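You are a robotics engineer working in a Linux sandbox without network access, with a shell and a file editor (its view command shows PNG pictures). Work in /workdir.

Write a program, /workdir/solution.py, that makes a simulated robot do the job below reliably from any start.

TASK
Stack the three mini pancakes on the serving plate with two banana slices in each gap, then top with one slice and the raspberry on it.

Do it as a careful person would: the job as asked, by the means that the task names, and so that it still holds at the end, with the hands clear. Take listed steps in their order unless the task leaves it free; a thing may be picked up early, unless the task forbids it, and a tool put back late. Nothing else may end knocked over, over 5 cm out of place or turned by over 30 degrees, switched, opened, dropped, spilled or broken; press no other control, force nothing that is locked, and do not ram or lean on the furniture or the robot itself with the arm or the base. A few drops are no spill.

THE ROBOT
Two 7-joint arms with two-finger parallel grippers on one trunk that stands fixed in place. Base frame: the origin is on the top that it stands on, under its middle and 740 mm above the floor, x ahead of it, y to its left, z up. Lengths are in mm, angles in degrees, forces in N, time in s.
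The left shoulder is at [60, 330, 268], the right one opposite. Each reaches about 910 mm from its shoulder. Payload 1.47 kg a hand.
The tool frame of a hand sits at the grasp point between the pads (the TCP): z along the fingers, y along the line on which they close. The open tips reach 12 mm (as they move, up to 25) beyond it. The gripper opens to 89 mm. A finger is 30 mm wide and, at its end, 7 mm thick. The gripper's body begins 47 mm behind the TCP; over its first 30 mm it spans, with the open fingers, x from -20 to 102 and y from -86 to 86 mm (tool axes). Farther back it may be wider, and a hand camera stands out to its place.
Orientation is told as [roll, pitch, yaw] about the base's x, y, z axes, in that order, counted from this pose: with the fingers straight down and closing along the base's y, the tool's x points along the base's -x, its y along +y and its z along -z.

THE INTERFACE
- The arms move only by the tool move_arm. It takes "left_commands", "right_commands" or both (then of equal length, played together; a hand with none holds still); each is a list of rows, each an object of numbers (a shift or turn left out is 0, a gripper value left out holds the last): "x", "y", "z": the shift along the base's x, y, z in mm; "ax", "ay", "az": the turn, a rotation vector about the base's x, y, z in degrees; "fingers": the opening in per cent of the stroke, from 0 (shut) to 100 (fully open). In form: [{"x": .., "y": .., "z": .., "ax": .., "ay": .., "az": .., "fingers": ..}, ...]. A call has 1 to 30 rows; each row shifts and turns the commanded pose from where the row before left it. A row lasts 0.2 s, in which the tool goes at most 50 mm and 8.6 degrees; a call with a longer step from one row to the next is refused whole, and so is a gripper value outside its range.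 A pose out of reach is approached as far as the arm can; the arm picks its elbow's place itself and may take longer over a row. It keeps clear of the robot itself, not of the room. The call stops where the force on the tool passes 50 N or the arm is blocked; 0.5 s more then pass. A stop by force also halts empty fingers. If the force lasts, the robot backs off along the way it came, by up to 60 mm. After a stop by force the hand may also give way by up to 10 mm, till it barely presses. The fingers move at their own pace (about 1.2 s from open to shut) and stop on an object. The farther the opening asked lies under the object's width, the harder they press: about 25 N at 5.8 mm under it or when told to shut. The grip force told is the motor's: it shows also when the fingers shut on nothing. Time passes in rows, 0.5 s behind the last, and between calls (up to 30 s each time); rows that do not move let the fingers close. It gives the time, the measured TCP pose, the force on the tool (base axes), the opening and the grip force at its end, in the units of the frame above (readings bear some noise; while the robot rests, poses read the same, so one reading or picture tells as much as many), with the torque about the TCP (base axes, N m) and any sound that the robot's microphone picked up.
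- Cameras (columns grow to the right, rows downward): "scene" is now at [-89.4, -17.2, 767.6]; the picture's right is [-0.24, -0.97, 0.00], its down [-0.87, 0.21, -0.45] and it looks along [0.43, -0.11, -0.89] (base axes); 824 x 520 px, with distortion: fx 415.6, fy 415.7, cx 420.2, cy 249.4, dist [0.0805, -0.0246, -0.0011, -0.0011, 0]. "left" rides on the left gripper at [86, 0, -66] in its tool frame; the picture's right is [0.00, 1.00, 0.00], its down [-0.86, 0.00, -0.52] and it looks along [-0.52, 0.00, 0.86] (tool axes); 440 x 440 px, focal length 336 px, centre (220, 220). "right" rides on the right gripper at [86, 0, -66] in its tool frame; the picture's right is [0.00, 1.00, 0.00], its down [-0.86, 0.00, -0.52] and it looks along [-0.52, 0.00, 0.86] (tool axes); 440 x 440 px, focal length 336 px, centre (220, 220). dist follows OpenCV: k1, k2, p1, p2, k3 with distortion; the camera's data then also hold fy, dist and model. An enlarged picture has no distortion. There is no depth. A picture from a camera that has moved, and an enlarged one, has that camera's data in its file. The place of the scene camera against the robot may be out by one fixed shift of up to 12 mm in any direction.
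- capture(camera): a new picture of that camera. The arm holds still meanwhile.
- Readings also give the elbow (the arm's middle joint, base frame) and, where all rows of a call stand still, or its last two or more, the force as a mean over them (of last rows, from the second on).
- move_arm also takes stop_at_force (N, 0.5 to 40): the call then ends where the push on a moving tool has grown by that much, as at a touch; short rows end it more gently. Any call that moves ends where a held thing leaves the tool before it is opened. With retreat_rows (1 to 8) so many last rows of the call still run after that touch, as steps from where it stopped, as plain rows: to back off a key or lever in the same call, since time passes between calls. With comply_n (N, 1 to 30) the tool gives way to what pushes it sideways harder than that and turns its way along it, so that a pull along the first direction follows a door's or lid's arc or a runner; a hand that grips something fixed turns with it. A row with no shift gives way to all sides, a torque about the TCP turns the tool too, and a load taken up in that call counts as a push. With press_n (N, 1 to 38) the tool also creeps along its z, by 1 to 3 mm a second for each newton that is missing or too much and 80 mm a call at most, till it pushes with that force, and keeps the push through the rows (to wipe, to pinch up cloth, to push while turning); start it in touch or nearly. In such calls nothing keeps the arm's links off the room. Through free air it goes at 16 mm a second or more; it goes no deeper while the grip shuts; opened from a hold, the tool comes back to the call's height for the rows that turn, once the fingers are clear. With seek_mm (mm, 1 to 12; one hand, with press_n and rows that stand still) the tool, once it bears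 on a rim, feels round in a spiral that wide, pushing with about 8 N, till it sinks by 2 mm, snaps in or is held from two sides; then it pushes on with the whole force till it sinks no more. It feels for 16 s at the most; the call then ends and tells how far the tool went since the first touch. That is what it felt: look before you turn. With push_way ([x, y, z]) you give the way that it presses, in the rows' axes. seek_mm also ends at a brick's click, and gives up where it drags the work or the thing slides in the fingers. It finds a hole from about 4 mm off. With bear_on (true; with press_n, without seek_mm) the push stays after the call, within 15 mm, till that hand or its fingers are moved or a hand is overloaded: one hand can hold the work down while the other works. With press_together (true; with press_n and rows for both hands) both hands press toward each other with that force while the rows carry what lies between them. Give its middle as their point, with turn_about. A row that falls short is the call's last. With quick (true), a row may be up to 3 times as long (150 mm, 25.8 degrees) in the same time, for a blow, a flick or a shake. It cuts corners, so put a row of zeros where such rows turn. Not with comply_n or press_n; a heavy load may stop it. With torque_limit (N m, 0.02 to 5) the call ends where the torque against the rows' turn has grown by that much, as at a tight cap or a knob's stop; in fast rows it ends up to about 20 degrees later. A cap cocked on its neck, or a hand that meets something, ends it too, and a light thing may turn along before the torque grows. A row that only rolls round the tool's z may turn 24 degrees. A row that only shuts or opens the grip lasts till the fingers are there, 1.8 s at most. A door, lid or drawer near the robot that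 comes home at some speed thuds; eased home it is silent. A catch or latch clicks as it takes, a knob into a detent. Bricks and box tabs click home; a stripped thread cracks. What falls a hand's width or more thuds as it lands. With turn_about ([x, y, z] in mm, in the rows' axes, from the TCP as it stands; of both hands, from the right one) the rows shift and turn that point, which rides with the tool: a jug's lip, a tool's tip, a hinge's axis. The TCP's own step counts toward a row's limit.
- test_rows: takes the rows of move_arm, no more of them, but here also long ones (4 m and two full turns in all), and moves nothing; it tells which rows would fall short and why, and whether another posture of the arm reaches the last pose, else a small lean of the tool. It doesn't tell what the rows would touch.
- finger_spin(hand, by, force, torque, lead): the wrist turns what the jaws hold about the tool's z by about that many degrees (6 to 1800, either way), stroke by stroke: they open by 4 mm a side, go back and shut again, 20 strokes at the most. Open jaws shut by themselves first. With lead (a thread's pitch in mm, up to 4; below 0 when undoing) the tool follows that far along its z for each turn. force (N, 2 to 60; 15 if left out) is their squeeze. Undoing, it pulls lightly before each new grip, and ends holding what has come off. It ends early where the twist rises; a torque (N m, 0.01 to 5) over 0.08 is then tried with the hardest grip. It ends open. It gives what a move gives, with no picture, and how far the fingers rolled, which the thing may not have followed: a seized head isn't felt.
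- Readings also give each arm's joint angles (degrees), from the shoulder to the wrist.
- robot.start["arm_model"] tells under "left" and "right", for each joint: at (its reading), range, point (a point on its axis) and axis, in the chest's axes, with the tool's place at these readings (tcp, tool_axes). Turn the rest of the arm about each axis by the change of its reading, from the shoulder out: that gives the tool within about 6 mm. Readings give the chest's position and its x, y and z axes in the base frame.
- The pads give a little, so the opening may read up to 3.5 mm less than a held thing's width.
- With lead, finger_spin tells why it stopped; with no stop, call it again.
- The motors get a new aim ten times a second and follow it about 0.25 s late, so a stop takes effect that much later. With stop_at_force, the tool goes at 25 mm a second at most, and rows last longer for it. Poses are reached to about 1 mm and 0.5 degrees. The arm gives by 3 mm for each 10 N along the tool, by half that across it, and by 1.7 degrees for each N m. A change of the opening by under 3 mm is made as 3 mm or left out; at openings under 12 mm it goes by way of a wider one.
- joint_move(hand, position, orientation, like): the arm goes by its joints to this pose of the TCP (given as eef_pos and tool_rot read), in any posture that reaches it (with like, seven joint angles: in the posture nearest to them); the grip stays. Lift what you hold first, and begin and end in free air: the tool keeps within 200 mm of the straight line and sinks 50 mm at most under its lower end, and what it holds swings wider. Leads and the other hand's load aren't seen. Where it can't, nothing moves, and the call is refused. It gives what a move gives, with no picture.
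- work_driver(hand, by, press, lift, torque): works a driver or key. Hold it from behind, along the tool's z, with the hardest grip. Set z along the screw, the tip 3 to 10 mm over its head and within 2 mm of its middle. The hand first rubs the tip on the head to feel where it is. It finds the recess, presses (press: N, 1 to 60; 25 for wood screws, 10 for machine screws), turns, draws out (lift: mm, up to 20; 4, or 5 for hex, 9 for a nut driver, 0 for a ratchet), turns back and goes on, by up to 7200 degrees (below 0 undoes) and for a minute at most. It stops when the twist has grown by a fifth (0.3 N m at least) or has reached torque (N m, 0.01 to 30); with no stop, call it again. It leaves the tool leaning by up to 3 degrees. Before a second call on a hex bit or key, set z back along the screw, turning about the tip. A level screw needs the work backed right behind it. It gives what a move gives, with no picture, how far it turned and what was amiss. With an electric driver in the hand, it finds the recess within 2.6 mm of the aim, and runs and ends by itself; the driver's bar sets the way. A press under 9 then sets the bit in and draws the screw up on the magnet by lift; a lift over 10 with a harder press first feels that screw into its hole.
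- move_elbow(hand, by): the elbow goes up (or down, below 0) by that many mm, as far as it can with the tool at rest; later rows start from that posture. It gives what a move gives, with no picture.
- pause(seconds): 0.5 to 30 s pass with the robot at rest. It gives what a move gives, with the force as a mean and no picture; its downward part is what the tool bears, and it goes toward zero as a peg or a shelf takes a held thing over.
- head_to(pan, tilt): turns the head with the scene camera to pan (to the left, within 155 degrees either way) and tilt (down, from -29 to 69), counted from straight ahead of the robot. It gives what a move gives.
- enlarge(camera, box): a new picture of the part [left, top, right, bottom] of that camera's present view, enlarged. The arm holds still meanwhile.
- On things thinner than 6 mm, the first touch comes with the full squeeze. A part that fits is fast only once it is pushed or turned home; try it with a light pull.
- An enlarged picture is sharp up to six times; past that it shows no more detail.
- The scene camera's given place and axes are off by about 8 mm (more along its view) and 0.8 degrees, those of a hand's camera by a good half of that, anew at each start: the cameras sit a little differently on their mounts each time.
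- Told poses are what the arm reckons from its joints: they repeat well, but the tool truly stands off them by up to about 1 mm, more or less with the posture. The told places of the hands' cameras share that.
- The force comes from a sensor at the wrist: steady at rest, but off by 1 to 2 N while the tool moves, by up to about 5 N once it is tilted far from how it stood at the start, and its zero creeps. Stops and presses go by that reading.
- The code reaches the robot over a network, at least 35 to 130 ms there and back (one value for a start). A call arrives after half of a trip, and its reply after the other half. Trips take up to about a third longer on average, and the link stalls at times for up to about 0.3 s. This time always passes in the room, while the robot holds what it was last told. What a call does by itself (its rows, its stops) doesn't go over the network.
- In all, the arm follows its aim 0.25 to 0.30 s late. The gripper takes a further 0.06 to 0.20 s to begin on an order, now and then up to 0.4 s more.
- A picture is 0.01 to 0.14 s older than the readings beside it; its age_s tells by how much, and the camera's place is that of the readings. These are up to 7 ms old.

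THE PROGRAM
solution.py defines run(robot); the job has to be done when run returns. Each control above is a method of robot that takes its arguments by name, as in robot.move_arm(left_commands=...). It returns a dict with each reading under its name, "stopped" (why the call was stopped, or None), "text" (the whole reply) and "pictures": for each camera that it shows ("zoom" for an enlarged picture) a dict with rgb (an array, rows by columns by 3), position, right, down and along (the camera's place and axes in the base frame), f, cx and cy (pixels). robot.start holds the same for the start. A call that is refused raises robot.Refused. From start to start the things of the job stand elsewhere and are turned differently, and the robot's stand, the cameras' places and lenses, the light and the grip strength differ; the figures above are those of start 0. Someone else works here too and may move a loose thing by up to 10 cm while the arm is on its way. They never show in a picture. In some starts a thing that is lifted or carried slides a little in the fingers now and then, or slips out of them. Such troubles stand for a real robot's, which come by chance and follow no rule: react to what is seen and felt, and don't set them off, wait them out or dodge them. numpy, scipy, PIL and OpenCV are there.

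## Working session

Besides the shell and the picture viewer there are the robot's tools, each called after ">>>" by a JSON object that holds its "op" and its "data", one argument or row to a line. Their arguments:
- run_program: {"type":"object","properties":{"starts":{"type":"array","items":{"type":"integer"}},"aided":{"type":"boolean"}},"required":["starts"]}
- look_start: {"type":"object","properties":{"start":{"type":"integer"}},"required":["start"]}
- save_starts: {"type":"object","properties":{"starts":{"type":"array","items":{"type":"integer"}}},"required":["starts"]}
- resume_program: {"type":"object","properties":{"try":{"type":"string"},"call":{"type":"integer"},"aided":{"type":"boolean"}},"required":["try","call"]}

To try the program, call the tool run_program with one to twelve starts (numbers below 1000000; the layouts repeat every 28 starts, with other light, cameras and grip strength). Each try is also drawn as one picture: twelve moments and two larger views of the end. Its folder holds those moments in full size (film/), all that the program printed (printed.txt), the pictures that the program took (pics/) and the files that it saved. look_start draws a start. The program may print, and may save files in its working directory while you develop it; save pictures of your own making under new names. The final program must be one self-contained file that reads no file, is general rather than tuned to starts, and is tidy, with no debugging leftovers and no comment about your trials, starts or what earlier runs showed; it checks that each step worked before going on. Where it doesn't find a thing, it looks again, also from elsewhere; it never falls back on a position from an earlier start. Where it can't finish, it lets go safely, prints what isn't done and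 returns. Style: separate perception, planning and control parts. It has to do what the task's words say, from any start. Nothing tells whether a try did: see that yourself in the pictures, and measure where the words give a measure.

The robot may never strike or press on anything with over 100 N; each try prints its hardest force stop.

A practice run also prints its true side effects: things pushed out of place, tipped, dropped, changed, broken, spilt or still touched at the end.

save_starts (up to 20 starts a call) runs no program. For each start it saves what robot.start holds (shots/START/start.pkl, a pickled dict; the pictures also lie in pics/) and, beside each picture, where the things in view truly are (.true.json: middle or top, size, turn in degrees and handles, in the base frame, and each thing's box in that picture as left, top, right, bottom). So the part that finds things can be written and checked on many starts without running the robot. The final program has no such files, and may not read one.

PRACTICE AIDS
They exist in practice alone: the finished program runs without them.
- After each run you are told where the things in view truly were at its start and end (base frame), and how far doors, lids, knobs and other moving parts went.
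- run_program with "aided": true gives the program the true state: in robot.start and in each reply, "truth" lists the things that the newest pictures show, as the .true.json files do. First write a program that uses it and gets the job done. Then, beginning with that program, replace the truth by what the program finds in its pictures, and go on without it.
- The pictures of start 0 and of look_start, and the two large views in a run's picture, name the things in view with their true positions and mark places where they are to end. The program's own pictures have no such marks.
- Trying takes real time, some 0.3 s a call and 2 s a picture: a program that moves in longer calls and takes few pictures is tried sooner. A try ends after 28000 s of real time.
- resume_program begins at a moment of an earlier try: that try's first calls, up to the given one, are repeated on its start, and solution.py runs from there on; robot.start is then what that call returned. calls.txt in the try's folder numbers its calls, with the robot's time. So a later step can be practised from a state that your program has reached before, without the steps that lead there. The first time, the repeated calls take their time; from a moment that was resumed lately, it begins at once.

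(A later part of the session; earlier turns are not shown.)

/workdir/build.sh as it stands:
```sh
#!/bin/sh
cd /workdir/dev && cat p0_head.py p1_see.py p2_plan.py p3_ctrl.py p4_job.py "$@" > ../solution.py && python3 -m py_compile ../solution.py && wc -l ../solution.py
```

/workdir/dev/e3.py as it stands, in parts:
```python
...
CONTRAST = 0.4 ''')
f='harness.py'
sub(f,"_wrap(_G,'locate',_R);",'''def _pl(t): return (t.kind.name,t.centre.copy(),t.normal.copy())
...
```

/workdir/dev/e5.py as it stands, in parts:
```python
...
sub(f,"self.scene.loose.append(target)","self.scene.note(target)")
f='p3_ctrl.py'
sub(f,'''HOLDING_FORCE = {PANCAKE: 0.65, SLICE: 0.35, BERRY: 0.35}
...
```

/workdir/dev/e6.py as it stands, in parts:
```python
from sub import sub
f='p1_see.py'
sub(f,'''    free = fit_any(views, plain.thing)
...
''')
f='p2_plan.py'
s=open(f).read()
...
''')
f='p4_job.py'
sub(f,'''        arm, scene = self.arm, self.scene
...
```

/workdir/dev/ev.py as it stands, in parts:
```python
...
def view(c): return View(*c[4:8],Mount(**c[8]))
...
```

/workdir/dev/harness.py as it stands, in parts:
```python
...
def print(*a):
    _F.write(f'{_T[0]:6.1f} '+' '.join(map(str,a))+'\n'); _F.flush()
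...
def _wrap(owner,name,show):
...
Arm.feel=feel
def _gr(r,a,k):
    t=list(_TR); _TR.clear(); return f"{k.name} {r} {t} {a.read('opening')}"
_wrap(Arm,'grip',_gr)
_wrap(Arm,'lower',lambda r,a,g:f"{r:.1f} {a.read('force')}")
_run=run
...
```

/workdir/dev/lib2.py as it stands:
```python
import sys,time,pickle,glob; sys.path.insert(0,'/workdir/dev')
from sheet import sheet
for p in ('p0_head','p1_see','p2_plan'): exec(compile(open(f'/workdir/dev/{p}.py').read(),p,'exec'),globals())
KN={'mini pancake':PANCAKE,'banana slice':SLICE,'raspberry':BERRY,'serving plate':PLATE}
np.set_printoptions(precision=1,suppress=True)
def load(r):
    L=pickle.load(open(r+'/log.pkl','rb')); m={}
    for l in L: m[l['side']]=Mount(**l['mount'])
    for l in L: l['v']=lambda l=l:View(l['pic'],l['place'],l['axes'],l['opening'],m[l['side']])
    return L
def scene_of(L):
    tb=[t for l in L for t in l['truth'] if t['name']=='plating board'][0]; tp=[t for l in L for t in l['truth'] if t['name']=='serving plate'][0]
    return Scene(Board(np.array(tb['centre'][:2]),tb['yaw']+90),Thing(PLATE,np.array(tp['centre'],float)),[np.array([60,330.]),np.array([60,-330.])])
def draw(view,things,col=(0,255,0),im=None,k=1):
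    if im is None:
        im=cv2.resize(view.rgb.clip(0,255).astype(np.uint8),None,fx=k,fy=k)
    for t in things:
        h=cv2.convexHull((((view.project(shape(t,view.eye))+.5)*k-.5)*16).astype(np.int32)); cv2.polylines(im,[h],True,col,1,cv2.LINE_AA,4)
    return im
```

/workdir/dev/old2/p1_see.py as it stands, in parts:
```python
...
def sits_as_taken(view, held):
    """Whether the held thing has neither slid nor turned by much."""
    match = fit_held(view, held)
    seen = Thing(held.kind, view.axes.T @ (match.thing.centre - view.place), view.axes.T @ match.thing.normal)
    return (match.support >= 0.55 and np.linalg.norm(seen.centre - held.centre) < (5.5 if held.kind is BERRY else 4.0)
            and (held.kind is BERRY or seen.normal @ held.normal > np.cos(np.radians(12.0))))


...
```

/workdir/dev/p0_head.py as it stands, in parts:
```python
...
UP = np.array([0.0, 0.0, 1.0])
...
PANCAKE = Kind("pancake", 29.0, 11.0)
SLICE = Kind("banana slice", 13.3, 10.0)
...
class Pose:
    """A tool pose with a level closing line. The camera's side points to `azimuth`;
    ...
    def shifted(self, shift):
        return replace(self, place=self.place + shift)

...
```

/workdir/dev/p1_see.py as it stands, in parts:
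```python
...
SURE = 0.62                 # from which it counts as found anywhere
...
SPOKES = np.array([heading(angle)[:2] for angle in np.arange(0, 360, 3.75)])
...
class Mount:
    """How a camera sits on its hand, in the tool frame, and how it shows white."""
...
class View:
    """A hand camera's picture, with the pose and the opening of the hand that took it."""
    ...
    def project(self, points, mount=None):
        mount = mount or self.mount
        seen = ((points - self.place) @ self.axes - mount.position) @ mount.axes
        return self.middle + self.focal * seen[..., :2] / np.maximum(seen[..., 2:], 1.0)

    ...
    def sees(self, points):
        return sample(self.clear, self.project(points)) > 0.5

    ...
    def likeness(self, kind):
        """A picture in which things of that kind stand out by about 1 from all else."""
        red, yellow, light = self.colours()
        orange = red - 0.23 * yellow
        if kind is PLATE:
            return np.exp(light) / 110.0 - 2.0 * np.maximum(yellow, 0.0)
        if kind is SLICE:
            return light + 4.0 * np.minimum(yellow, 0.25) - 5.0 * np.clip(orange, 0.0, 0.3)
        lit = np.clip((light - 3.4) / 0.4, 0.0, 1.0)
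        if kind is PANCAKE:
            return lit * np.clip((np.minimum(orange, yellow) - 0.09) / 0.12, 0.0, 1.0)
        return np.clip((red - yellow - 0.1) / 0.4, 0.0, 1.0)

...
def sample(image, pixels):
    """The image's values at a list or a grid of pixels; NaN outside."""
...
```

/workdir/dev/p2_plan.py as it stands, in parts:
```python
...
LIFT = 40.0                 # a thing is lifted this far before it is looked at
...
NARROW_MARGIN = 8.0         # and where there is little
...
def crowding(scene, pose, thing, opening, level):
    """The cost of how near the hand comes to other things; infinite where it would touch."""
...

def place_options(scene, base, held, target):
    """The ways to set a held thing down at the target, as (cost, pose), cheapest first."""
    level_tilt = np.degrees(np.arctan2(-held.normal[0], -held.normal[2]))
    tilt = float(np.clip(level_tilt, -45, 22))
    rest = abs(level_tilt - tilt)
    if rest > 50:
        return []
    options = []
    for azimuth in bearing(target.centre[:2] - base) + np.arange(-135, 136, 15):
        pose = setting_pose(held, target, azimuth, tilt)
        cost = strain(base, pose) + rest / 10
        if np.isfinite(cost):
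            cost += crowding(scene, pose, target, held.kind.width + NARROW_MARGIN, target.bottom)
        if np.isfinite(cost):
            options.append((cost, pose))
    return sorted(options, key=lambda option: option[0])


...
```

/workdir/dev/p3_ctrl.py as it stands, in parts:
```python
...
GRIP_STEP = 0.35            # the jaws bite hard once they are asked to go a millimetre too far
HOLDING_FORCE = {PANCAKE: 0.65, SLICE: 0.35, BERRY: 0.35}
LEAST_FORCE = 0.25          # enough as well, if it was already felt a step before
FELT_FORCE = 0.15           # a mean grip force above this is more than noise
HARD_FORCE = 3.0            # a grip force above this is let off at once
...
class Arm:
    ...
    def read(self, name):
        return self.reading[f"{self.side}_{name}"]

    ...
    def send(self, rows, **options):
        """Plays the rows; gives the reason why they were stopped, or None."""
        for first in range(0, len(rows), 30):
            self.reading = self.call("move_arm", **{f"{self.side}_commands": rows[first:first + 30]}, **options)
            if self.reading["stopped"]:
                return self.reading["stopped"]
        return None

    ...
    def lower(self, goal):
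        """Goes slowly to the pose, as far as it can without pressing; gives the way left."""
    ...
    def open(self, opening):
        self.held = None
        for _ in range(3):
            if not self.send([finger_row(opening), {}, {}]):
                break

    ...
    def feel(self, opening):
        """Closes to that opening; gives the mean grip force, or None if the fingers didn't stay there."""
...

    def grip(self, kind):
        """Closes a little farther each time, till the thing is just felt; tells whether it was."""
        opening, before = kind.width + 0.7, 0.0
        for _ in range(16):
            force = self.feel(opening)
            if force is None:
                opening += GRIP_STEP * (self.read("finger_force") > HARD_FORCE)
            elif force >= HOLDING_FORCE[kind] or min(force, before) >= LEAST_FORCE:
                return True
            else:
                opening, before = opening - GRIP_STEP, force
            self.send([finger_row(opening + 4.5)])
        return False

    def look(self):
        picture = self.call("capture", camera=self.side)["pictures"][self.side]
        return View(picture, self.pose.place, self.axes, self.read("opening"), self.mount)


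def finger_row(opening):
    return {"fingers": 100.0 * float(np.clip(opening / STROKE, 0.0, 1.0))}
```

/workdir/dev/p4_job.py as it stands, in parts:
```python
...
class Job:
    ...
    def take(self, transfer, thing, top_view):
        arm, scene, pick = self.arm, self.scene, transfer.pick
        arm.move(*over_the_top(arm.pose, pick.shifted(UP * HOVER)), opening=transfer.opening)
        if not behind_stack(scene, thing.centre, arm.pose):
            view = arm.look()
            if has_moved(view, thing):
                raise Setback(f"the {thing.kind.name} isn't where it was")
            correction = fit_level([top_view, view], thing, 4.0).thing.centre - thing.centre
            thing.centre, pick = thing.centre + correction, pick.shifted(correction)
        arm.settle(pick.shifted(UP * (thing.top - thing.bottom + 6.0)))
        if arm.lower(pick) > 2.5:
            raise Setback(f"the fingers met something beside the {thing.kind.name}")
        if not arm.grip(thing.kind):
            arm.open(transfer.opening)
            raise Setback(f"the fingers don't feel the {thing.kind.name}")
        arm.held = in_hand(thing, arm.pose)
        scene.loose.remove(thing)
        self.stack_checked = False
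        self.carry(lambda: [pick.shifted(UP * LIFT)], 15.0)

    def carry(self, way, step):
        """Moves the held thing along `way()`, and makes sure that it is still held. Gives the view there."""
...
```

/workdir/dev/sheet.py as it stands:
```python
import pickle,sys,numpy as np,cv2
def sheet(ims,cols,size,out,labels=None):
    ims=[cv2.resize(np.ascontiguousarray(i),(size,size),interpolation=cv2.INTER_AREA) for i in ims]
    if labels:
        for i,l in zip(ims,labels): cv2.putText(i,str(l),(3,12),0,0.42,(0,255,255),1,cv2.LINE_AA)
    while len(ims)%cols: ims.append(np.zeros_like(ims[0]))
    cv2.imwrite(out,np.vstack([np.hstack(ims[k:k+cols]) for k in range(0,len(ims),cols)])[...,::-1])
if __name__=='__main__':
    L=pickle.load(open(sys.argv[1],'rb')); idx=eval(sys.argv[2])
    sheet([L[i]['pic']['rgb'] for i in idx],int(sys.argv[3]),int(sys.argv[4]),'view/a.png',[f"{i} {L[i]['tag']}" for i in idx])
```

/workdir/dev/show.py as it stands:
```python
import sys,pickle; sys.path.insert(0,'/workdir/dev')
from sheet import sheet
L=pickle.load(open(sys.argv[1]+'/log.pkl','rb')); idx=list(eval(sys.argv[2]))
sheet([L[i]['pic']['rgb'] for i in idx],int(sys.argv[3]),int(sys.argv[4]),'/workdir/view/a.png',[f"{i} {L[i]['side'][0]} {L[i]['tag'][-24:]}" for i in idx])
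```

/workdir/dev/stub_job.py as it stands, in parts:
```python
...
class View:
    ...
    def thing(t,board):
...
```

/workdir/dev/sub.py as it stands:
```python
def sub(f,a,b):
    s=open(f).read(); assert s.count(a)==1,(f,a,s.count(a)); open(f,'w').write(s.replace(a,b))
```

```bash
cd /workdir/dev && cat > e7.py <<'EOF'
from sub import sub
f='p3_ctrl.py'
sub(f,'''LEAST_FORCE = 0.25          # enough as well, if it was already felt a step before
''','')
s=open(f).read()
a=s.index('    def grip(self, kind)'); b=s.index('    def look(self)')
s=s[:a]+'''    def close_on(self, kind):
        """Closes step by step till the thing is held, but only one step past the first touch.
        Gives the grip force."""
        opening, before = kind.width + 0.7, 0.0
        for _ in range(16):
            force = self.feel(opening)
            if force is None:
                opening += GRIP_STEP * (self.read("finger_force") > HARD_FORCE)
            elif force >= HOLDING_FORCE[kind] or min(force, before) >= FELT_FORCE:
                return force
            else:
                opening, before = opening - GRIP_STEP, force
            self.send([finger_row(opening + 4.5)])
        return 0.0

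    def grip(self, kind, other_poses):
        """Takes hold of the thing between the fingers; tells whether it is felt. While the pads
        only catch a high spot of its rim, they try again from the other poses."""
        force = self.close_on(kind)
        for pose in other_poses:
            if FELT_FORCE <= force < HOLDING_FORCE[kind]:
                self.open(kind.width + NARROW_MARGIN)
                self.lower(pose)
                force = self.close_on(kind)
        return force >= FELT_FORCE

'''+s[b:]
open(f,'w').write(s)
sub(f,"{PANCAKE: 0.65,","{PANCAKE: 0.6,")
f='p2_plan.py'
sub(f,'''def place_options(''','''def turned_picks(scene, thing, pick):
    """The pick turned a little about a thing that lies flat, as far as there is room."""
    poses = [Pose(thing.centre + Rotation.from_euler("z", turn, degrees=True).apply(pick.place - thing.centre),
                  pick.azimuth + turn, pick.tilt) for turn in (11.0, -6.0, 5.0)]
    return [pose for pose in poses if thing.lean == 0
            and np.isfinite(crowding(scene, pose, thing, thing.kind.width + NARROW_MARGIN, thing.bottom))]


def place_options(''')
f='p4_job.py'
sub(f,"if not arm.grip(thing.kind):","if not arm.grip(thing.kind, turned_picks(scene, thing, pick)):")
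sub(f,'''        self.carry(lambda: [pick.shifted(UP * LIFT)], 15.0)''','''        lifted = arm.pose.shifted(UP * LIFT)
        self.carry(lambda: [lifted], 15.0)''')
f='harness.py'
sub(f,"def _gr(r,a,k):","def _gr(r,a,k,*o):")
sub(f,"_wrap(Arm,'grip',_gr)","_wrap(Arm,'grip',_gr)\n_wrap(Arm,'close_on',None)")
EOF
python3 e7.py; cd ..; python3 dev/show.py runs/027_start77 "[18,19,20,43,44,45,98,105,106]" 5 330; grep -n "calibrate" runs/027_start77/log.txt
```

```text
2:  49.5    calibrate 6 views <pla [ 339.8 -134.9   21. ] lean 0 err [0.8 0.1 0. ] tilt 0> sup 0.95 [ 91.7   0.2 -66.8] white [ 1.3  1.  -2.3]
3:  72.8    calibrate 6 views <pla [ 339.6 -135.    21. ] lean 0 err [0.6 0.  0. ] tilt 0> sup 0.97 [ 90.   -1.7 -76.3] white [ 0.  0. -0.]
```

View /workdir/view/a.png

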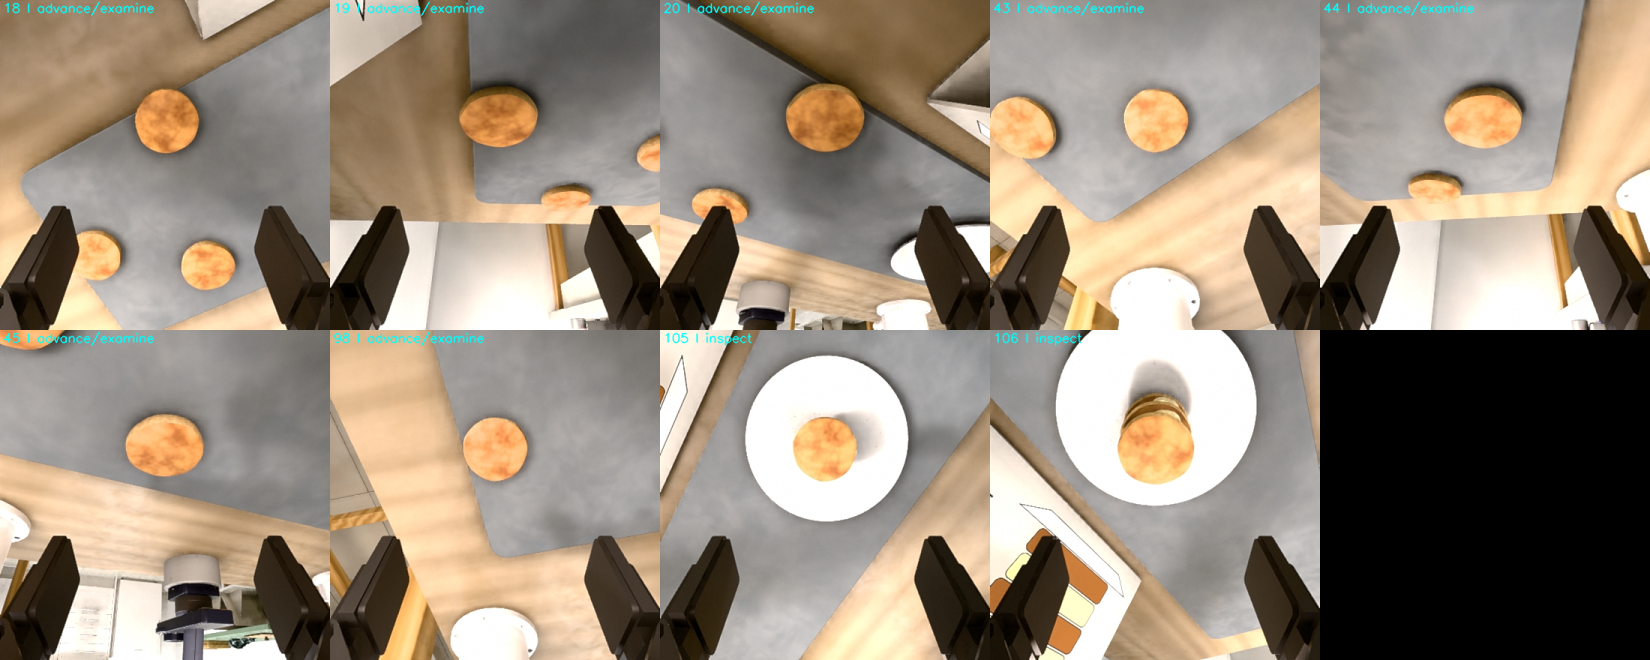

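```bash
cd /workdir/dev && cat ev.py mkset.py | head -70; cat > expo.py <<'EOF'
from lib2 import *
for r in sorted(sum((glob.glob('/workdir/runs/'+a+'_*') for a in sys.argv[1:]),[])):
    L=load(r); out=[]
    for side in ('left','right'):
        P=[];S=[]
        for l in L:
            if l['side']!=side or not (l['tag'].endswith('examine') or l['tag'].endswith('inspect') or l['tag'].endswith('sweep')): continue
            v=None
            for t in l['truth'] or []:
                k=KN.get(t['name'])
                if k in (PANCAKE,SLICE) and t['centre'][2]<21 and t['tilt']%180<3:
                    v=v or l['v'](); pts=np.array(t['centre'])+UP*5+np.pad(SPOKES[::4],((0,0),(0,1)))*k.radius*.6
                    if v.sees(pts).all():
                        px=v.project(pts); (P if k is PANCAKE else S).append(np.array([sample(v.rgb[...,c].copy(),px) for c in range(3)]).T)
        out.append(' '.join(str(np.percentile(np.vstack(X),90,axis=0).astype(int)) if X else '-' for X in (P,S)))
    print(r[14:],' | '.join(out))
EOF
python3 expo.py 024 025 026 027
```

```text
from lib2 import *
import multiprocessing as mp
K={k.name:k for k in KN.values()}
C=pickle.load(open('/workdir/dev/set.pkl','rb'))
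def view(c): return View(*c[4:8],Mount(**c[8]))
def one(j):
    c=C[j]; v=view(c); k=K[c[2]]; th=Thing(k,c[9]+heading(j*77)*2)
    m=fit_level([v],th,8.); out=[m.support,apart(m.thing.centre,c[9]),has_colour(v,m.thing),0,0]
    if c[3]=='held':
        h=Thing(k,v.axes.T@(c[9]-v.place),v.axes.T@UP); m=fit_held(v,h)
        out=[m.support,np.linalg.norm(m.thing.centre-c[9]),has_colour(v,m.thing),m.thing.lean,not sits_as_taken(v,h)]
    return out
def evaluate(kinds,show=True):
    J=[j for j,c in enumerate(C) if c[2][:3] in kinds]
    with mp.Pool(2) as p: R=np.array(p.map(one,J),float)
    for key in sorted({C[j][2:4] for j in J}):
        A=R[[C[j][2:4]==key for j in J]]
        print(key[0][:3],f'{key[1]:5}',f'{len(A):3}','sup',np.round(np.percentile(A[:,0]*100,[0,2,10,50])),'err',np.percentile(A[:,1],[50,90,98,100]),'nocol',int((A[:,2]==0).sum()),*(['lean',np.round(np.percentile(A[:,3],[50,90,100])),'slid',int(A[:,4].sum())] if key[1]=='held' else []))
    return J,R
def worst(J,R,n=24,key=lambda r:r[0]):
    ims=[];lab=[]
    for a in sorted(range(len(J)),key=lambda a:key(R[a]))[:n]:
        c=C[J[a]]; v=view(c); k=K[c[2]]; th=Thing(k,c[9]); sc=v.focal/np.linalg.norm(c[9]-v.eye); z=90/(k.radius*sc)/1.3
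        im=draw(v,[th],k=z); pts,_,_=trace(v,v.cues(k) if hasattr(v,'cues') else v.likeness(k),shape(th,v.eye),max(3*sc,5))
        for p in pts: cv2.circle(im,tuple(((p+.5)*z-.5).round().astype(int).tolist()),2,(255,0,255),-1)
        p=(v.project(th.centre)*z).astype(int); im=np.pad(im,((110,110),(110,110),(0,0))); ims.append(np.ascontiguousarray(im[max(p[1],0):max(p[1],0)+220,max(p[0],0):max(p[0],0)+220])); lab.append(f'{c[0][-7:]} {c[1]} {R[a][0]:.2f} {R[a][1]:.1f}')
    sheet(ims,8,200,'/workdir/view/a.png',lab)
if __name__=='__main__':
    J,R=evaluate(sys.argv[1].split(',')); worst(J,R,key=eval('lambda r:'+(sys.argv[2] if len(sys.argv)>2 else 'r[0]')))
from lib2 import *
import random
random.seed(1); C=[]
def occluded(v,c,kind,truth):
    for u in truth:
        k=KN.get(u['name'])
        if k in(None,PLATE) or np.allclose(u['centre'],c): continue
        uc=np.array(u['centre'],float)
        if uc[2]<c[2]+4: continue
        p=c+(v.eye-c)*(uc[2]-c[2])/(v.eye[2]-c[2])
        if apart(p,uc)<k.radius+kind.radius*.8: return True
    return False
for r in sorted(sum((glob.glob(f'/workdir/runs/{p}_*') for p in sys.argv[1:]),[])):
    L=load(r)
    if len(L)<30: continue
    s=scene_of(L); G={}
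    for i,l in enumerate(L):
        if 'prepare' in l['tag']: continue
        v=l['v'](); pl=[t for t in l['truth'] if t['name']=='serving plate']
        if pl: s.plate.centre=np.array(pl[0]['centre'],float)
        for t in l['truth']:
            k=KN.get(t['name']); c=np.array(t['centre'],float)
            if k in(None,PLATE) or (5<t['tilt']<175 and k is not BERRY): continue
            th=Thing(k,c); held='check_hold' in l['tag'] and np.linalg.norm(c-v.place)<30
            if np.linalg.norm(c-v.eye)>260 or v.sees(shape(th,v.eye)).mean()<(.3 if held or np.linalg.norm(c-v.place)<30 else .98) or occluded(v,c,k,l['truth']): continue
            cat='held' if held else 'stack' if s.on_plate(th) and th.bottom>24 else 'plate' if s.on_plate(th) else 'wood' if s.board.outside(c)>-k.radius else 'board'
            G.setdefault((k.name,cat),[]).append((r[-12:],i,k.name,cat,l['pic'],l['place'],l['axes'],l['opening'],vars(v.mount),c))
    for g in G.values(): C+=random.sample(g,min(len(g),9))
pickle.dump(C,open('set.pkl','wb')); print(len(C))
024_start15 [220 155  98] [248 227 179] | [246 173 109] [254 234 182]
024_start16 [216 159  98] - | [226 150  90] [248 211 148]
024_start18 [222 160 100] - | [241 178 113] [206 191 137]
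024_start2 [192 138  80] - | [223 153  85] [254 232 167]
024_start23 [228 160 100] [254 236 176] | - [254 246 185]
024_start25 [254 190 124] - | [254 193 147] [239 219 162]
024_start3 [186 137  79] - | [186 129  69] [210 190 137]
024_start9 [215 143  81] - | [236 176 121] [186 172 121]
025_start1 [252 180 102] [254 254 212] | [236 162  92] [233 212 151]
025_start10 [220 158  96] - | [245 176 109] [252 231 175]
025_start11 [231 176 115] - | [246 185 123] [250 236 176]
025_start13 [162 116  65] - | [235 171 102] [245 227 166]
025_start4 [250 178 115] [254 254 211] | [249 175 112] [254 232 182]
025_start6 [227 162  97] [254 242 201] | - [246 218 157]
025_start8 [243 170  93] - | [209 144  79] [230 215 151]
025_start9 [244 164  90] [247 223 182] | [244 178 122] [205 190 138]
026_start12 [205 138  87] [236 204 149] | - [254 238 184]
026_start13 [166 119  68] [204 192 149] | [229 170 120] [243 226 168]
026_start14 [202 142  79] - | [190 134  71] [212 189 129]
026_start2 [190 137  77] - | [219 151  84] [254 238 169]
026_start26 [234 165  99] - | [191 138  85] [225 212 159]
026_start27 [231 140  64] - | [223 157  91] [247 229 165]
026_start6 [222 159  95] [254 245 191] | [236 177 128] [249 223 165]
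026_start7 [222 156  93] [253 252 206] | [221 152  92] [248 220 165]
027_start103 [225 160  92] [241 224 166] | [250 164  97] [254 223 167]
027_start12 [209 143  89] [228 198 146] | - [243 226 181]
027_start27 [241 145  68] [254 213 161] | [227 161  92] [238 223 164]
027_start31 [221 147  81] - | [221 166 127] [214 187 129]
027_start45 [230 163  97] [253 234 189] | [177 132  80] [204 196 148]
027_start58 [198 149  91] - | [191 140  81] [210 200 150]
027_start77 [254 205 143] [254 254 221] | [233 173 125] [240 222 174]
027_start90 [190 147  97] [224 223 189] | [209 154  95] [247 241 190]
```

```bash
cd /workdir/dev && python3 - <<'EOF'
from sub import sub
sub('ev.py',"not sits_as_taken(v,h)]","m.support<SURE]")
sub('ev.py',"def view(c): return View(*c[4:8],Mount(**c[8]))","import os\nGAIN=float(os.environ.get('GAIN',1))\ndef view(c): return View(dict(c[4],rgb=np.clip(c[4]['rgb']*GAIN,0,255)),*c[5:8],Mount(**c[8]))")
sub('mkset.py',"min(len(g),9)","min(len(g),5)")
EOF
python3 mkset.py 024 025 026 027; for g in 1 1.2 0.7; do echo gain $g; GAIN=$g python3 ev.py ban,pan,ras; done
```

```text
1478
gain 1
ban board 150 sup [56. 79. 85. 94.] err [0.6 1.2 2.  2.2] nocol 0
ban held  150 sup [43. 70. 87. 96.] err [0.6 1.4 1.7 1.8] nocol 0 lean [ 2.  3. 23.] slid 3
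ban plate  37 sup [71. 71. 72. 85.] err [0.8 1.4 1.7 1.9] nocol 0
ban stack 150 sup [67. 79. 88. 94.] err [0.6 1.1 1.5 2. ] nocol 0
ban wood   64 sup [79. 83. 85. 94.] err [0.6 1.2 1.4 1.5] nocol 0
pan board 153 sup [58. 71. 83. 92.] err [0.8 1.6 2.3 3.6] nocol 0
pan held  155 sup [70. 85. 91. 97.] err [0.9 1.8 2.2 3.9] nocol 0 lean [2. 3. 6.] slid 0
pan plate 134 sup [77. 84. 88. 94.] err [0.7 1.3 1.9 2.1] nocol 0
pan stack 148 sup [48. 81. 88. 94.] err [0.7 1.3 1.6 2. ] nocol 0
pan wood   68 sup [50. 78. 85. 92.] err [0.9 1.5 1.7 1.8] nocol 0
ras board 104 sup [79. 83. 88. 94.] err [1.1 1.9 2.4 2.8] nocol 0
ras held   81 sup [84. 85. 89. 95.] err [1.3 2.8 3.7 4.1] nocol 0 lean [0. 0. 0.] slid 0
ras stack  54 sup [81. 81. 86. 92.] err [0.6 2.1 3.  3. ] nocol 0
ras wood   30 sup [69. 77. 85. 92.] err [2.1 3.6 3.9 4.1] nocol 0
gain 1.2
ban board 150 sup [ 0. 77. 87. 94.] err [0.6 1.2 1.9 2.2] nocol 1
ban held  150 sup [ 0. 48. 88. 96.] err [0.6 1.4 1.7 4.1] nocol 1 lean [ 2.  3. 24.] slid 4
ban plate  37 sup [62. 64. 72. 83.] err [0.9 1.4 1.7 2. ] nocol 0
ban stack 150 sup [ 0.  0. 77. 94.] err [0.6 1.1 1.7 5. ] nocol 6
ban wood   64 sup [79. 81. 86. 94.] err [0.6 1.2 1.4 1.5] nocol 0
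pan board 153 sup [ 0.  0. 67. 92.] err [0.9 1.8 2.8 4.3] nocol 6
pan held  155 sup [53. 67. 82. 97.] err [0.9 1.7 2.2 4.7] nocol 0 lean [ 2.  3. 10.] slid 3
pan plate 134 sup [ 0. 44. 82. 93.] err [0.8 1.3 1.9 2.3] nocol 3
pan stack 148 sup [ 0. 51. 81. 92.] err [0.7 1.3 1.8 2.4] nocol 3
pan wood   68 sup [ 0. 18. 68. 90.] err [0.9 1.7 2.  2.5] nocol 2
ras board 104 sup [75. 81. 85. 94.] err [1.2 1.9 2.5 2.8] nocol 0
ras held   81 sup [80. 82. 89. 95.] err [1.4 2.7 3.6 4. ] nocol 0 lean [0. 0. 0.] slid 0
ras stack  54 sup [75. 77. 84. 90.] err [0.6 2.1 3.  3.1] nocol 0
ras wood   30 sup [71. 77. 85. 93.] err [2.  3.5 4.  4.1] nocol 0
gain 0.7
ban board 150 sup [58. 75. 87. 94.] err [0.6 1.2 1.9 2.2] nocol 0
ban held  150 sup [43. 64. 87. 96.] err [0.6 1.4 1.7 1.8] nocol 0 lean [ 2.  3. 23.] slid 3
ban plate  37 sup [71. 72. 73. 85.] err [0.8 1.4 1.6 1.7] nocol 0
ban stack 150 sup [62. 77. 88. 94.] err [0.6 1.1 1.5 2. ] nocol 0
ban wood   64 sup [75. 79. 88. 94.] err [0.6 1.2 1.5 1.5] nocol 0
pan board 153 sup [60. 75. 85. 92.] err [0.8 1.6 2.2 3.4] nocol 0
pan held  155 sup [ 0. 74. 89. 97.] err [0.9 1.8 2.2 3.8] nocol 1 lean [2. 3. 6.] slid 1
pan plate 134 sup [75. 83. 90. 94.] err [0.7 1.3 1.9 2.2] nocol 0
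pan stack 148 sup [46. 85. 88. 94.] err [0.7 1.3 1.6 2.1] nocol 0
pan wood   68 sup [69. 76. 85. 94.] err [0.9 1.5 1.8 1.9] nocol 0
ras board 104 sup [69. 83. 88. 94.] err [1.1 1.9 2.4 2.8] nocol 0
ras held   81 sup [80. 80. 89. 95.] err [1.3 2.7 3.5 4.1] nocol 0 lean [0. 0. 0.] slid 0
ras stack  54 sup [83. 83. 86. 92.] err [0.6 2.1 3.  3.2] nocol 0
ras wood   30 sup [75. 76. 87. 94.] err [2.1 3.5 3.9 4. ] nocol 0
```

```bash
cd /workdir/dev && cp p1_see.py /tmp/p1.bak && for k in 0.12 0.16; do cp /tmp/p1.bak p1_see.py; python3 - <<EOF
from sub import sub
sub('p1_see.py','''        if kind is PANCAKE:
''','''        if kind is PANCAKE:     # where the red is overexposed, the yellow tells
            orange = np.where(self.rgb[..., 0] > 249.0, np.maximum(orange, yellow - $k), orange)
''')
EOF
for g in 1 1.1 1.2; do echo k $k gain $g; GAIN=$g python3 ev.py pan; done; done
```

```text
k 0.12 gain 1
pan board 153 sup [69. 75. 84. 92.] err [0.8 1.6 2.3 3.7] nocol 0
pan held  155 sup [70. 79. 91. 97.] err [0.9 1.8 3.2 4.4] nocol 0 lean [2. 3. 6.] slid 0
pan plate 134 sup [79. 85. 88. 94.] err [0.7 1.3 1.9 2.1] nocol 0
pan stack 148 sup [81. 83. 88. 94.] err [0.7 1.3 1.6 2. ] nocol 0
pan wood   68 sup [56. 74. 85. 92.] err [0.9 1.5 1.8 1.8] nocol 0
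k 0.12 gain 1.1
pan board 153 sup [71. 75. 83. 94.] err [0.8 1.6 2.6 3.6] nocol 0
pan held  155 sup [67. 76. 85. 97.] err [1.  2.  3.8 4.8] nocol 0 lean [2. 3. 6.] slid 0
pan plate 134 sup [79. 83. 88. 94.] err [0.7 1.3 1.9 2.1] nocol 0
pan stack 148 sup [73. 81. 88. 94.] err [0.7 1.4 1.9 2.1] nocol 0
pan wood   68 sup [56. 77. 85. 92.] err [0.9 1.6 1.8 2.4] nocol 0
k 0.12 gain 1.2
pan board 153 sup [69. 75. 85. 94.] err [0.8 1.7 2.9 3.8] nocol 0
pan held  155 sup [67. 69. 80. 94.] err [1.1 2.8 4.2 4.9] nocol 0 lean [2. 3. 5.] slid 0
pan plate 134 sup [79. 83. 88. 96.] err [0.7 1.3 1.9 2.2] nocol 0
pan stack 148 sup [77. 81. 88. 94.] err [0.8 1.5 2.  2.9] nocol 0
pan wood   68 sup [69. 74. 83. 92.] err [1.  1.6 2.  2.6] nocol 0
k 0.16 gain 1
pan board 153 sup [69. 75. 83. 92.] err [0.8 1.6 2.3 3.7] nocol 0
pan held  155 sup [70. 82. 91. 97.] err [0.9 1.8 3.2 4.2] nocol 0 lean [2. 3. 6.] slid 0
pan plate 134 sup [79. 85. 88. 94.] err [0.7 1.3 1.9 2.1] nocol 0
pan stack 148 sup [81. 81. 88. 94.] err [0.7 1.3 1.6 2. ] nocol 0
pan wood   68 sup [56. 78. 85. 92.] err [0.9 1.5 1.8 1.8] nocol 0
k 0.16 gain 1.1
pan board 153 sup [73. 73. 83. 94.] err [0.8 1.6 2.6 3.6] nocol 0
pan held  155 sup [67. 76. 86. 97.] err [0.9 1.9 3.7 4.7] nocol 0 lean [2. 3. 5.] slid 0
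pan plate 134 sup [79. 85. 88. 94.] err [0.7 1.3 1.9 2.1] nocol 0
pan stack 148 sup [77. 83. 88. 94.] err [0.7 1.4 1.9 2. ] nocol 0
pan wood   68 sup [56. 74. 85. 92.] err [0.9 1.5 1.8 1.8] nocol 0
k 0.16 gain 1.2
pan board 153 sup [56. 73. 84. 94.] err [0.8 1.6 2.9 3.6] nocol 0
pan held  155 sup [61. 71. 79. 94.] err [1.  2.6 4.1 4.9] nocol 0 lean [2. 3. 4.] slid 1
pan plate 134 sup [81. 83. 88. 94.] err [0.7 1.3 1.9 2.2] nocol 0
pan stack 148 sup [71. 79. 88. 94.] err [0.8 1.5 2.  2.8] nocol 0
pan wood   68 sup [69. 72. 83. 92.] err [1.  1.6 1.9 1.9] nocol 0
```

```bash
cd /workdir/dev && sed -i 's/yellow - 0.16)/yellow - 0.14)/' p1_see.py && grep -n "0.14" p1_see.py && cd .. && ./build.sh harness.py
```

```text
77:            orange = np.where(self.rgb[..., 0] > 249.0, np.maximum(orange, yellow - 0.14), orange)
1639 ../solution.py
```

>>> {"op": "run_program", "data": {
  "starts": [77,112,117,130,149,156,163,187,204,219,246,276],
  "aided": true
}}

```text
start 77: the program ran to its end; ended at 575 s after 467 calls; force stops 0; side effects: none; picture: runs/028_start77/film.png
truly, at the start (base frame, mm): mini pancake middle [274.0, 167.0, 20.0], turned -29.0 degrees; mini pancake middle [342.0, 268.0, 20.0], turned 164.0 degrees; mini pancake middle [432.0, 135.0, 20.0], turned 121.0 degrees; banana slice middle [437.0, -471.0, 19.0], turned 122.0 degrees; banana slice middle [367.0, -392.0, 19.0], turned 157.0 degrees; banana slice middle [383.0, -549.0, 19.0], turned 12.0 degrees; banana slice middle [260.0, -496.0, 19.0], turned -33.0 degrees; banana slice middle [268.0, -556.0, 19.0], turned -73.0 degrees; raspberry middle [434.0, -424.0, 23.0], turned 76.0 degrees; serving plate middle [339.0, -135.0, 21.0], turned 115.0 degrees; recipe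 card middle [576.0, -136.0, 133.0], turned -90.0 degrees; plating board middle [333.0, -132.0, 7.0], turned -90.0 degrees
truly, at the end (base frame, mm): mini pancake middle [339.0, -135.0, 45.0], turned -54.0 degrees; mini pancake middle [338.0, -136.0, 66.0], turned 120.0 degrees; mini pancake middle [340.0, -135.0, 25.0], turned 111.0 degrees; banana slice middle [326.0, -144.0, 35.0], turned -130.0 degrees; banana slice middle [351.0, -128.0, 35.0], turned -158.0 degrees; banana slice middle [327.0, -145.0, 56.0], turned 86.0 degrees; banana slice middle [351.0, -127.0, 56.0], turned 60.0 degrees; banana slice middle [337.0, -136.0, 77.0], turned 17.0 degrees; raspberry middle [336.0, -137.0, 91.0], turned 168.0 degrees; serving plate middle [339.0, -135.0, 21.0], turned 115.0 degrees

start 112: the program ran to its end; ended at 728 s after 586 calls; force stops 0; side effects: none; picture: runs/028_start112/film.png
truly, at the start (base frame, mm): mini pancake middle [231.0, 299.0, 17.0], turned -166.0 degrees; mini pancake middle [185.0, -48.0, 20.0], turned -20.0 degrees; banana slice middle [185.0, -489.0, 19.0], turned 24.0 degrees; banana slice middle [324.0, -374.0, 19.0], turned 0.0 degrees; banana slice middle [361.0, -539.0, 19.0], turned 9.0 degrees; banana slice middle [195.0, -396.0, 19.0], turned -13.0 degrees; banana slice middle [219.0, -536.0, 19.0], turned -164.0 degrees; raspberry middle [269.0, -468.0, 23.0], turned 123.0 degrees; serving plate middle [247.0, -198.0, 21.0], turned -90.0 degrees; recipe card middle [525.0, -78.0, 133.0], turned -91.0 degrees; plating board middle [271.0, -138.0, 7.0], turned -90.0 degrees
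truly, at the end (base frame, mm): mini pancake middle [248.0, -200.0, 66.0], turned 50.0 degrees; mini pancake middle [247.0, -198.0, 25.0], turned -53.0 degrees; mini pancake middle [248.0, -199.0, 45.0], turned -135.0 degrees; banana slice middle [260.0, -190.0, 56.0], turned 116.0 degrees; banana slice middle [247.0, -199.0, 77.0], turned 101.0 degrees; banana slice middle [235.0, -206.0, 35.0], turned 36.0 degrees; banana slice middle [236.0, -207.0, 56.0], turned -79.0 degrees; raspberry middle [247.0, -200.0, 91.0], turned -171.0 degrees; serving plate middle [247.0, -198.0, 21.0], turned -90.0 degrees

start 117: the program ran to its end; ended at 689 s after 609 calls; force stops 0; side effects: none; picture: runs/028_start117/film.png
truly, at the start (base frame, mm): mini pancake middle [253.0, 210.0, 20.0], turned 52.0 degrees; mini pancake middle [422.0, 151.0, 20.0], turned 168.0 degrees; mini pancake middle [341.0, 298.0, 16.0], turned 106.0 degrees; banana slice middle [241.0, -10.0, 19.0], turned 110.0 degrees; banana slice middle [233.0, -537.0, 19.0], turned 34.0 degrees; banana slice middle [233.0, -474.0, 19.0], turned -30.0 degrees; banana slice middle [421.0, -454.0, 19.0], turned 99.0 degrees; banana slice middle [355.0, -553.0, 19.0], turned -148.0 degrees; raspberry middle [381.0, -442.0, 23.0], turned -177.0 degrees; serving plate middle [349.0, -164.0, 21.0], turned 64.0 degrees; recipe card middle [581.0, -105.0, 133.0], turned -90.0 degrees; plating board middle [328.0, -142.0, 7.0], turned -91.0 degrees
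truly, at the end (base frame, mm): mini pancake middle [350.0, -163.0, 45.0], turned 23.0 degrees; mini pancake middle [349.0, -164.0, 25.0], turned 166.0 degrees; mini pancake middle [349.0, -163.0, 66.0], turned 130.0 degrees; banana slice middle [349.0, -164.0, 77.0], turned 161.0 degrees; raspberry middle [349.0, -165.0, 91.0], turned -123.0 degrees; serving plate middle [349.0, -164.0, 21.0], turned 64.0 degrees; pancake plate middle [-30.0, 790.0, 120.0], turned 0.0 degrees

start 130: the program ran to its end; ended at 636 s after 569 calls; force stops 0; side effects: none; picture: runs/028_start130/film.png
truly, at the start (base frame, mm): mini pancake middle [190.0, 23.0, 20.0], turned 82.0 degrees; mini pancake middle [221.0, 118.0, 20.0], turned 20.0 degrees; mini pancake middle [181.0, 308.0, 20.0], turned 73.0 degrees; banana slice middle [272.0, -518.0, 19.0], turned -163.0 degrees; banana slice middle [223.0, -478.0, 19.0], turned -152.0 degrees; banana slice middle [255.0, -325.0, 19.0], turned 174.0 degrees; banana slice middle [318.0, -354.0, 19.0], turned 48.0 degrees; raspberry middle [318.0, -430.0, 23.0], turned 124.0 degrees; serving plate middle [245.0, -160.0, 21.0], turned -90.0 degrees; recipe card middle [517.0, -126.0, 133.0], turned -90.0 degrees; plating board middle [270.0, -100.0, 7.0], turned -90.0 degrees
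truly, at the end (base frame, mm): mini pancake middle [245.0, -160.0, 25.0], turned 36.0 degrees; mini pancake middle [245.0, -161.0, 45.0], turned -3.0 degrees; mini pancake middle [247.0, -162.0, 66.0], turned 55.0 degrees; banana slice middle [235.0, -172.0, 56.0], turned -80.0 degrees; banana slice middle [249.0, -162.0, 77.0], turned -5.0 degrees; raspberry middle [248.0, -163.0, 91.0], turned -178.0 degrees; serving plate middle [245.0, -160.0, 21.0], turned -90.0 degrees

start 149: the program ran to its end; ended at 577 s after 511 calls; force stops 0; side effects: none; picture: runs/028_start149/film.png
truly, at the start (base frame, mm): mini pancake middle [195.0, 23.0, 20.0], turned 119.0 degrees; mini pancake middle [222.0, 291.0, 20.0], turned 105.0 degrees; mini pancake middle [367.0, 176.0, 20.0], turned -96.0 degrees; banana slice middle [293.0, -391.0, 19.0], turned 85.0 degrees; banana slice middle [337.0, -424.0, 19.0], turned 1.0 degrees; banana slice middle [329.0, -338.0, 19.0], turned 43.0 degrees; raspberry middle [248.0, -535.0, 8.0], turned 28.0 degrees; serving plate middle [248.0, -140.0, 21.0], turned -90.0 degrees; recipe card middle [522.0, -56.0, 133.0], turned -89.0 degrees; plating board middle [274.0, -80.0, 7.0], turned -90.0 degrees
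truly, at the end (base frame, mm): mini pancake middle [248.0, -141.0, 25.0], turned 101.0 degrees; mini pancake middle [249.0, -141.0, 66.0], turned 67.0 degrees; mini pancake middle [249.0, -142.0, 45.0], turned -106.0 degrees; banana slice middle [238.0, -153.0, 56.0], turned 137.0 degrees; banana slice middle [238.0, -151.0, 35.0], turned 151.0 degrees; banana slice middle [249.0, -143.0, 77.0], turned -151.0 degrees; raspberry middle [249.0, -141.0, 90.0], turned 163.0 degrees; serving plate middle [248.0, -140.0, 21.0], turned -90.0 degrees

start 156: the program ran to its end; ended at 596 s after 508 calls; force stops 0; side effects: none; picture: runs/028_start156/film.png
truly, at the start (base frame, mm): mini pancake middle [197.0, 132.0, 20.0], turned 67.0 degrees; mini pancake middle [243.0, 226.0, 20.0], turned 108.0 degrees; banana slice middle [384.0, -402.0, 19.0], turned 90.0 degrees; banana slice middle [210.0, -337.0, 19.0], turned -130.0 degrees; banana slice middle [369.0, -498.0, 19.0], turned -148.0 degrees; banana slice middle [263.0, -537.0, 19.0], turned 94.0 degrees; banana slice middle [222.0, -460.0, 19.0], turned -63.0 degrees; raspberry middle [238.0, -601.0, 8.0], turned 121.0 degrees; serving plate middle [284.0, -160.0, 21.0], turned 155.0 degrees; recipe card middle [526.0, -136.0, 133.0], turned -90.0 degrees; plating board middle [280.0, -148.0, 7.0], turned -89.0 degrees
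truly, at the end (base frame, mm): mini pancake middle [284.0, -159.0, 25.0], turned 119.0 degrees; mini pancake middle [284.0, -160.0, 45.0], turned 60.0 degrees; mini pancake middle [283.0, -159.0, 66.0], turned 66.0 degrees; banana slice middle [273.0, -169.0, 35.0], turned -179.0 degrees; banana slice middle [272.0, -169.0, 56.0], turned -65.0 degrees; banana slice middle [283.0, -160.0, 77.0], turned 149.0 degrees; raspberry middle [286.0, -158.0, 90.0], turned -119.0 degrees; serving plate middle [284.0, -160.0, 21.0], turned 155.0 degrees; pancake plate middle [-80.0, 790.0, 120.0], turned 0.0 degrees

start 163: the program ran to its end; ended at 568 s after 466 calls; force stops 0; side effects: none; picture: runs/028_start163/film.png
truly, at the start (base frame, mm): mini pancake middle [246.0, 509.0, 20.0], turned -108.0 degrees; mini pancake middle [421.0, 488.0, 20.0], turned -50.0 degrees; mini pancake middle [331.0, 489.0, 20.0], turned 106.0 degrees; banana slice middle [272.0, -184.0, 19.0], turned 59.0 degrees; banana slice middle [390.0, -159.0, 19.0], turned -67.0 degrees; banana slice middle [243.0, -54.0, 19.0], turned 88.0 degrees; banana slice middle [321.0, -217.0, 19.0], turned 113.0 degrees; banana slice middle [418.0, -110.0, 19.0], turned -146.0 degrees; raspberry middle [377.0, -214.0, 23.0], turned -166.0 degrees; serving plate middle [341.0, 246.0, 21.0], turned -88.0 degrees; recipe card middle [579.0, 168.0, 133.0], turned -89.0 degrees; plating board middle [324.0, 189.0, 7.0], turned -91.0 degrees
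truly, at the end (base frame, mm): mini pancake middle [341.0, 246.0, 66.0], turned -174.0 degrees; mini pancake middle [340.0, 246.0, 45.0], turned -122.0 degrees; mini pancake middle [340.0, 246.0, 25.0], turned 72.0 degrees; banana slice middle [334.0, 230.0, 56.0], turned 134.0 degrees; banana slice middle [341.0, 246.0, 77.0], turned 114.0 degrees; banana slice middle [335.0, 230.0, 35.0], turned -139.0 degrees; raspberry middle [340.0, 248.0, 91.0], turned -127.0 degrees; serving plate middle [341.0, 246.0, 21.0], turned -88.0 degrees

start 187: the program ran to its end; ended at 586 s after 528 calls; force stops 0; side effects: none; picture: runs/028_start187/film.png
truly, at the start (base frame, mm): mini pancake middle [184.0, 183.0, 20.0], turned 125.0 degrees; mini pancake middle [202.0, 273.0, 20.0], turned 107.0 degrees; banana slice middle [334.0, -340.0, 19.0], turned -7.0 degrees; banana slice middle [191.0, -449.0, 19.0], turned -61.0 degrees; banana slice middle [350.0, -499.0, 19.0], turned 152.0 degrees; banana slice middle [324.0, -394.0, 19.0], turned -160.0 degrees; raspberry middle [257.0, -531.0, 23.0], turned -109.0 degrees; serving plate middle [235.0, -198.0, 21.0], turned 106.0 degrees; recipe card middle [525.0, -189.0, 133.0], turned -92.0 degrees; plating board middle [274.0, -110.0, 7.0], turned -89.0 degrees
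truly, at the end (base frame, mm): mini pancake middle [236.0, -198.0, 25.0], turned -165.0 degrees; mini pancake middle [237.0, -198.0, 45.0], turned -34.0 degrees; mini pancake middle [237.0, -198.0, 66.0], turned 126.0 degrees; banana slice middle [225.0, -206.0, 35.0], turned -35.0 degrees; banana slice middle [226.0, -206.0, 56.0], turned 16.0 degrees; banana slice middle [236.0, -197.0, 77.0], turned -132.0 degrees; raspberry middle [235.0, -198.0, 91.0], turned -32.0 degrees; serving plate middle [235.0, -198.0, 21.0], turned 106.0 degrees

start 204: the program ran to its end; ended at 643 s after 530 calls; force stops 0; side effects: none; picture: runs/028_start204/film.png
truly, at the start (base frame, mm): mini pancake middle [207.0, 79.0, 20.0], turned -81.0 degrees; mini pancake middle [362.0, 200.0, 20.0], turned -72.0 degrees; mini pancake middle [213.0, 241.0, 20.0], turned -57.0 degrees; banana slice middle [183.0, -502.0, 19.0], turned 170.0 degrees; banana slice middle [364.0, -421.0, 19.0], turned -129.0 degrees; banana slice middle [301.0, -449.0, 19.0], turned -44.0 degrees; banana slice middle [198.0, -457.0, 19.0], turned 154.0 degrees; banana slice middle [322.0, -367.0, 19.0], turned -68.0 degrees; raspberry middle [301.0, -504.0, 23.0], turned -122.0 degrees; serving plate middle [246.0, -110.0, 21.0], turned 44.0 degrees; recipe card middle [526.0, -86.0, 133.0], turned -90.0 degrees; plating board middle [279.0, -85.0, 7.0], turned -92.0 degrees
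truly, at the end (base frame, mm): mini pancake middle [245.0, -110.0, 25.0], turned -114.0 degrees; mini pancake middle [246.0, -109.0, 45.0], turned -89.0 degrees; mini pancake middle [245.0, -108.0, 66.0], turned -85.0 degrees; banana slice middle [245.0, -109.0, 77.0], turned -87.0 degrees; banana slice middle [236.0, -123.0, 35.0], turned -10.0 degrees; banana slice middle [237.0, -121.0, 56.0], turned -58.0 degrees; raspberry middle [245.0, -110.0, 91.0], turned -35.0 degrees; serving plate middle [246.0, -110.0, 21.0], turned 44.0 degrees

start 219: the program ran to its end; ended at 555 s after 496 calls; force stops 0; side effects: none; picture: runs/028_start219/film.png
truly, at the start (base frame, mm): mini pancake middle [246.0, 509.0, 20.0], turned -108.0 degrees; mini pancake middle [421.0, 488.0, 20.0], turned -50.0 degrees; mini pancake middle [331.0, 489.0, 20.0], turned 106.0 degrees; banana slice middle [272.0, -184.0, 19.0], turned 59.0 degrees; banana slice middle [390.0, -159.0, 19.0], turned -67.0 degrees; banana slice middle [243.0, -54.0, 19.0], turned 88.0 degrees; banana slice middle [321.0, -217.0, 19.0], turned 113.0 degrees; banana slice middle [418.0, -110.0, 19.0], turned -146.0 degrees; raspberry middle [377.0, -214.0, 23.0], turned -166.0 degrees; serving plate middle [341.0, 246.0, 21.0], turned -88.0 degrees; recipe card middle [579.0, 168.0, 133.0], turned -89.0 degrees; plating board middle [324.0, 189.0, 7.0], turned -91.0 degrees
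truly, at the end (base frame, mm): mini pancake middle [340.0, 245.0, 45.0], turned -154.0 degrees; mini pancake middle [341.0, 246.0, 66.0], turned -123.0 degrees; mini pancake middle [342.0, 245.0, 25.0], turned 72.0 degrees; banana slice middle [336.0, 232.0, 56.0], turned 134.0 degrees; banana slice middle [341.0, 246.0, 77.0], turned 114.0 degrees; banana slice middle [337.0, 231.0, 35.0], turned -139.0 degrees; raspberry middle [339.0, 245.0, 91.0], turned -126.0 degrees; serving plate middle [341.0, 246.0, 21.0], turned -88.0 degrees

start 246: the program ran to its end; ended at 575 s after 484 calls; force stops 0; side effects: none; picture: runs/028_start246/film.png
truly, at the start (base frame, mm): mini pancake middle [194.0, -11.0, 20.0], turned 3.0 degrees; mini pancake middle [302.0, 180.0, 20.0], turned 167.0 degrees; mini pancake middle [181.0, 176.0, 20.0], turned 79.0 degrees; banana slice middle [214.0, -498.0, 19.0], turned -10.0 degrees; banana slice middle [359.0, -485.0, 19.0], turned 141.0 degrees; banana slice middle [196.0, -436.0, 19.0], turned -171.0 degrees; banana slice middle [211.0, -315.0, 19.0], turned 117.0 degrees; banana slice middle [346.0, -435.0, 19.0], turned 40.0 degrees; raspberry middle [349.0, -387.0, 23.0], turned -115.0 degrees; serving plate middle [313.0, -157.0, 21.0], turned -172.0 degrees; recipe card middle [528.0, -92.0, 133.0], turned -91.0 degrees; plating board middle [267.0, -100.0, 7.0], turned -89.0 degrees
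truly, at the end (base frame, mm): mini pancake middle [313.0, -157.0, 25.0], turned -32.0 degrees; mini pancake middle [313.0, -157.0, 45.0], turned 131.0 degrees; mini pancake middle [311.0, -157.0, 66.0], turned 70.0 degrees; banana slice middle [310.0, -157.0, 77.0], turned 70.0 degrees; banana slice middle [299.0, -166.0, 56.0], turned -133.0 degrees; banana slice middle [324.0, -149.0, 56.0], turned -100.0 degrees; banana slice middle [326.0, -149.0, 35.0], turned 156.0 degrees; banana slice middle [301.0, -166.0, 35.0], turned 157.0 degrees; raspberry middle [309.0, -157.0, 91.0], turned -54.0 degrees; serving plate middle [313.0, -157.0, 21.0], turned -172.0 degrees

start 276: the program ran to its end; ended at 596 s after 534 calls; force stops 0; side effects: none; picture: runs/028_start276/film.png
truly, at the start (base frame, mm): mini pancake middle [201.0, 15.0, 20.0], turned 104.0 degrees; mini pancake middle [343.0, 268.0, 20.0], turned -39.0 degrees; mini pancake middle [231.0, 290.0, 20.0], turned -28.0 degrees; banana slice middle [317.0, -344.0, 19.0], turned -64.0 degrees; banana slice middle [215.0, -472.0, 19.0], turned 119.0 degrees; banana slice middle [379.0, -436.0, 19.0], turned 101.0 degrees; banana slice middle [324.0, -472.0, 19.0], turned 81.0 degrees; banana slice middle [261.0, -329.0, 19.0], turned 90.0 degrees; raspberry middle [188.0, -209.0, 23.0], turned -114.0 degrees; serving plate middle [321.0, -130.0, 21.0], turned 93.0 degrees; recipe card middle [526.0, -86.0, 133.0], turned -90.0 degrees; plating board middle [279.0, -102.0, 7.0], turned -91.0 degrees
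truly, at the end (base frame, mm): mini pancake middle [320.0, -128.0, 25.0], turned 108.0 degrees; mini pancake middle [321.0, -127.0, 66.0], turned -70.0 degrees; mini pancake middle [320.0, -128.0, 45.0], turned -70.0 degrees; banana slice middle [309.0, -137.0, 35.0], turned -26.0 degrees; banana slice middle [321.0, -128.0, 77.0], turned -167.0 degrees; banana slice middle [308.0, -137.0, 56.0], turned 148.0 degrees; raspberry middle [320.0, -128.0, 91.0], turned -139.0 degrees; serving plate middle [321.0, -130.0, 21.0], turned 93.0 degrees
```

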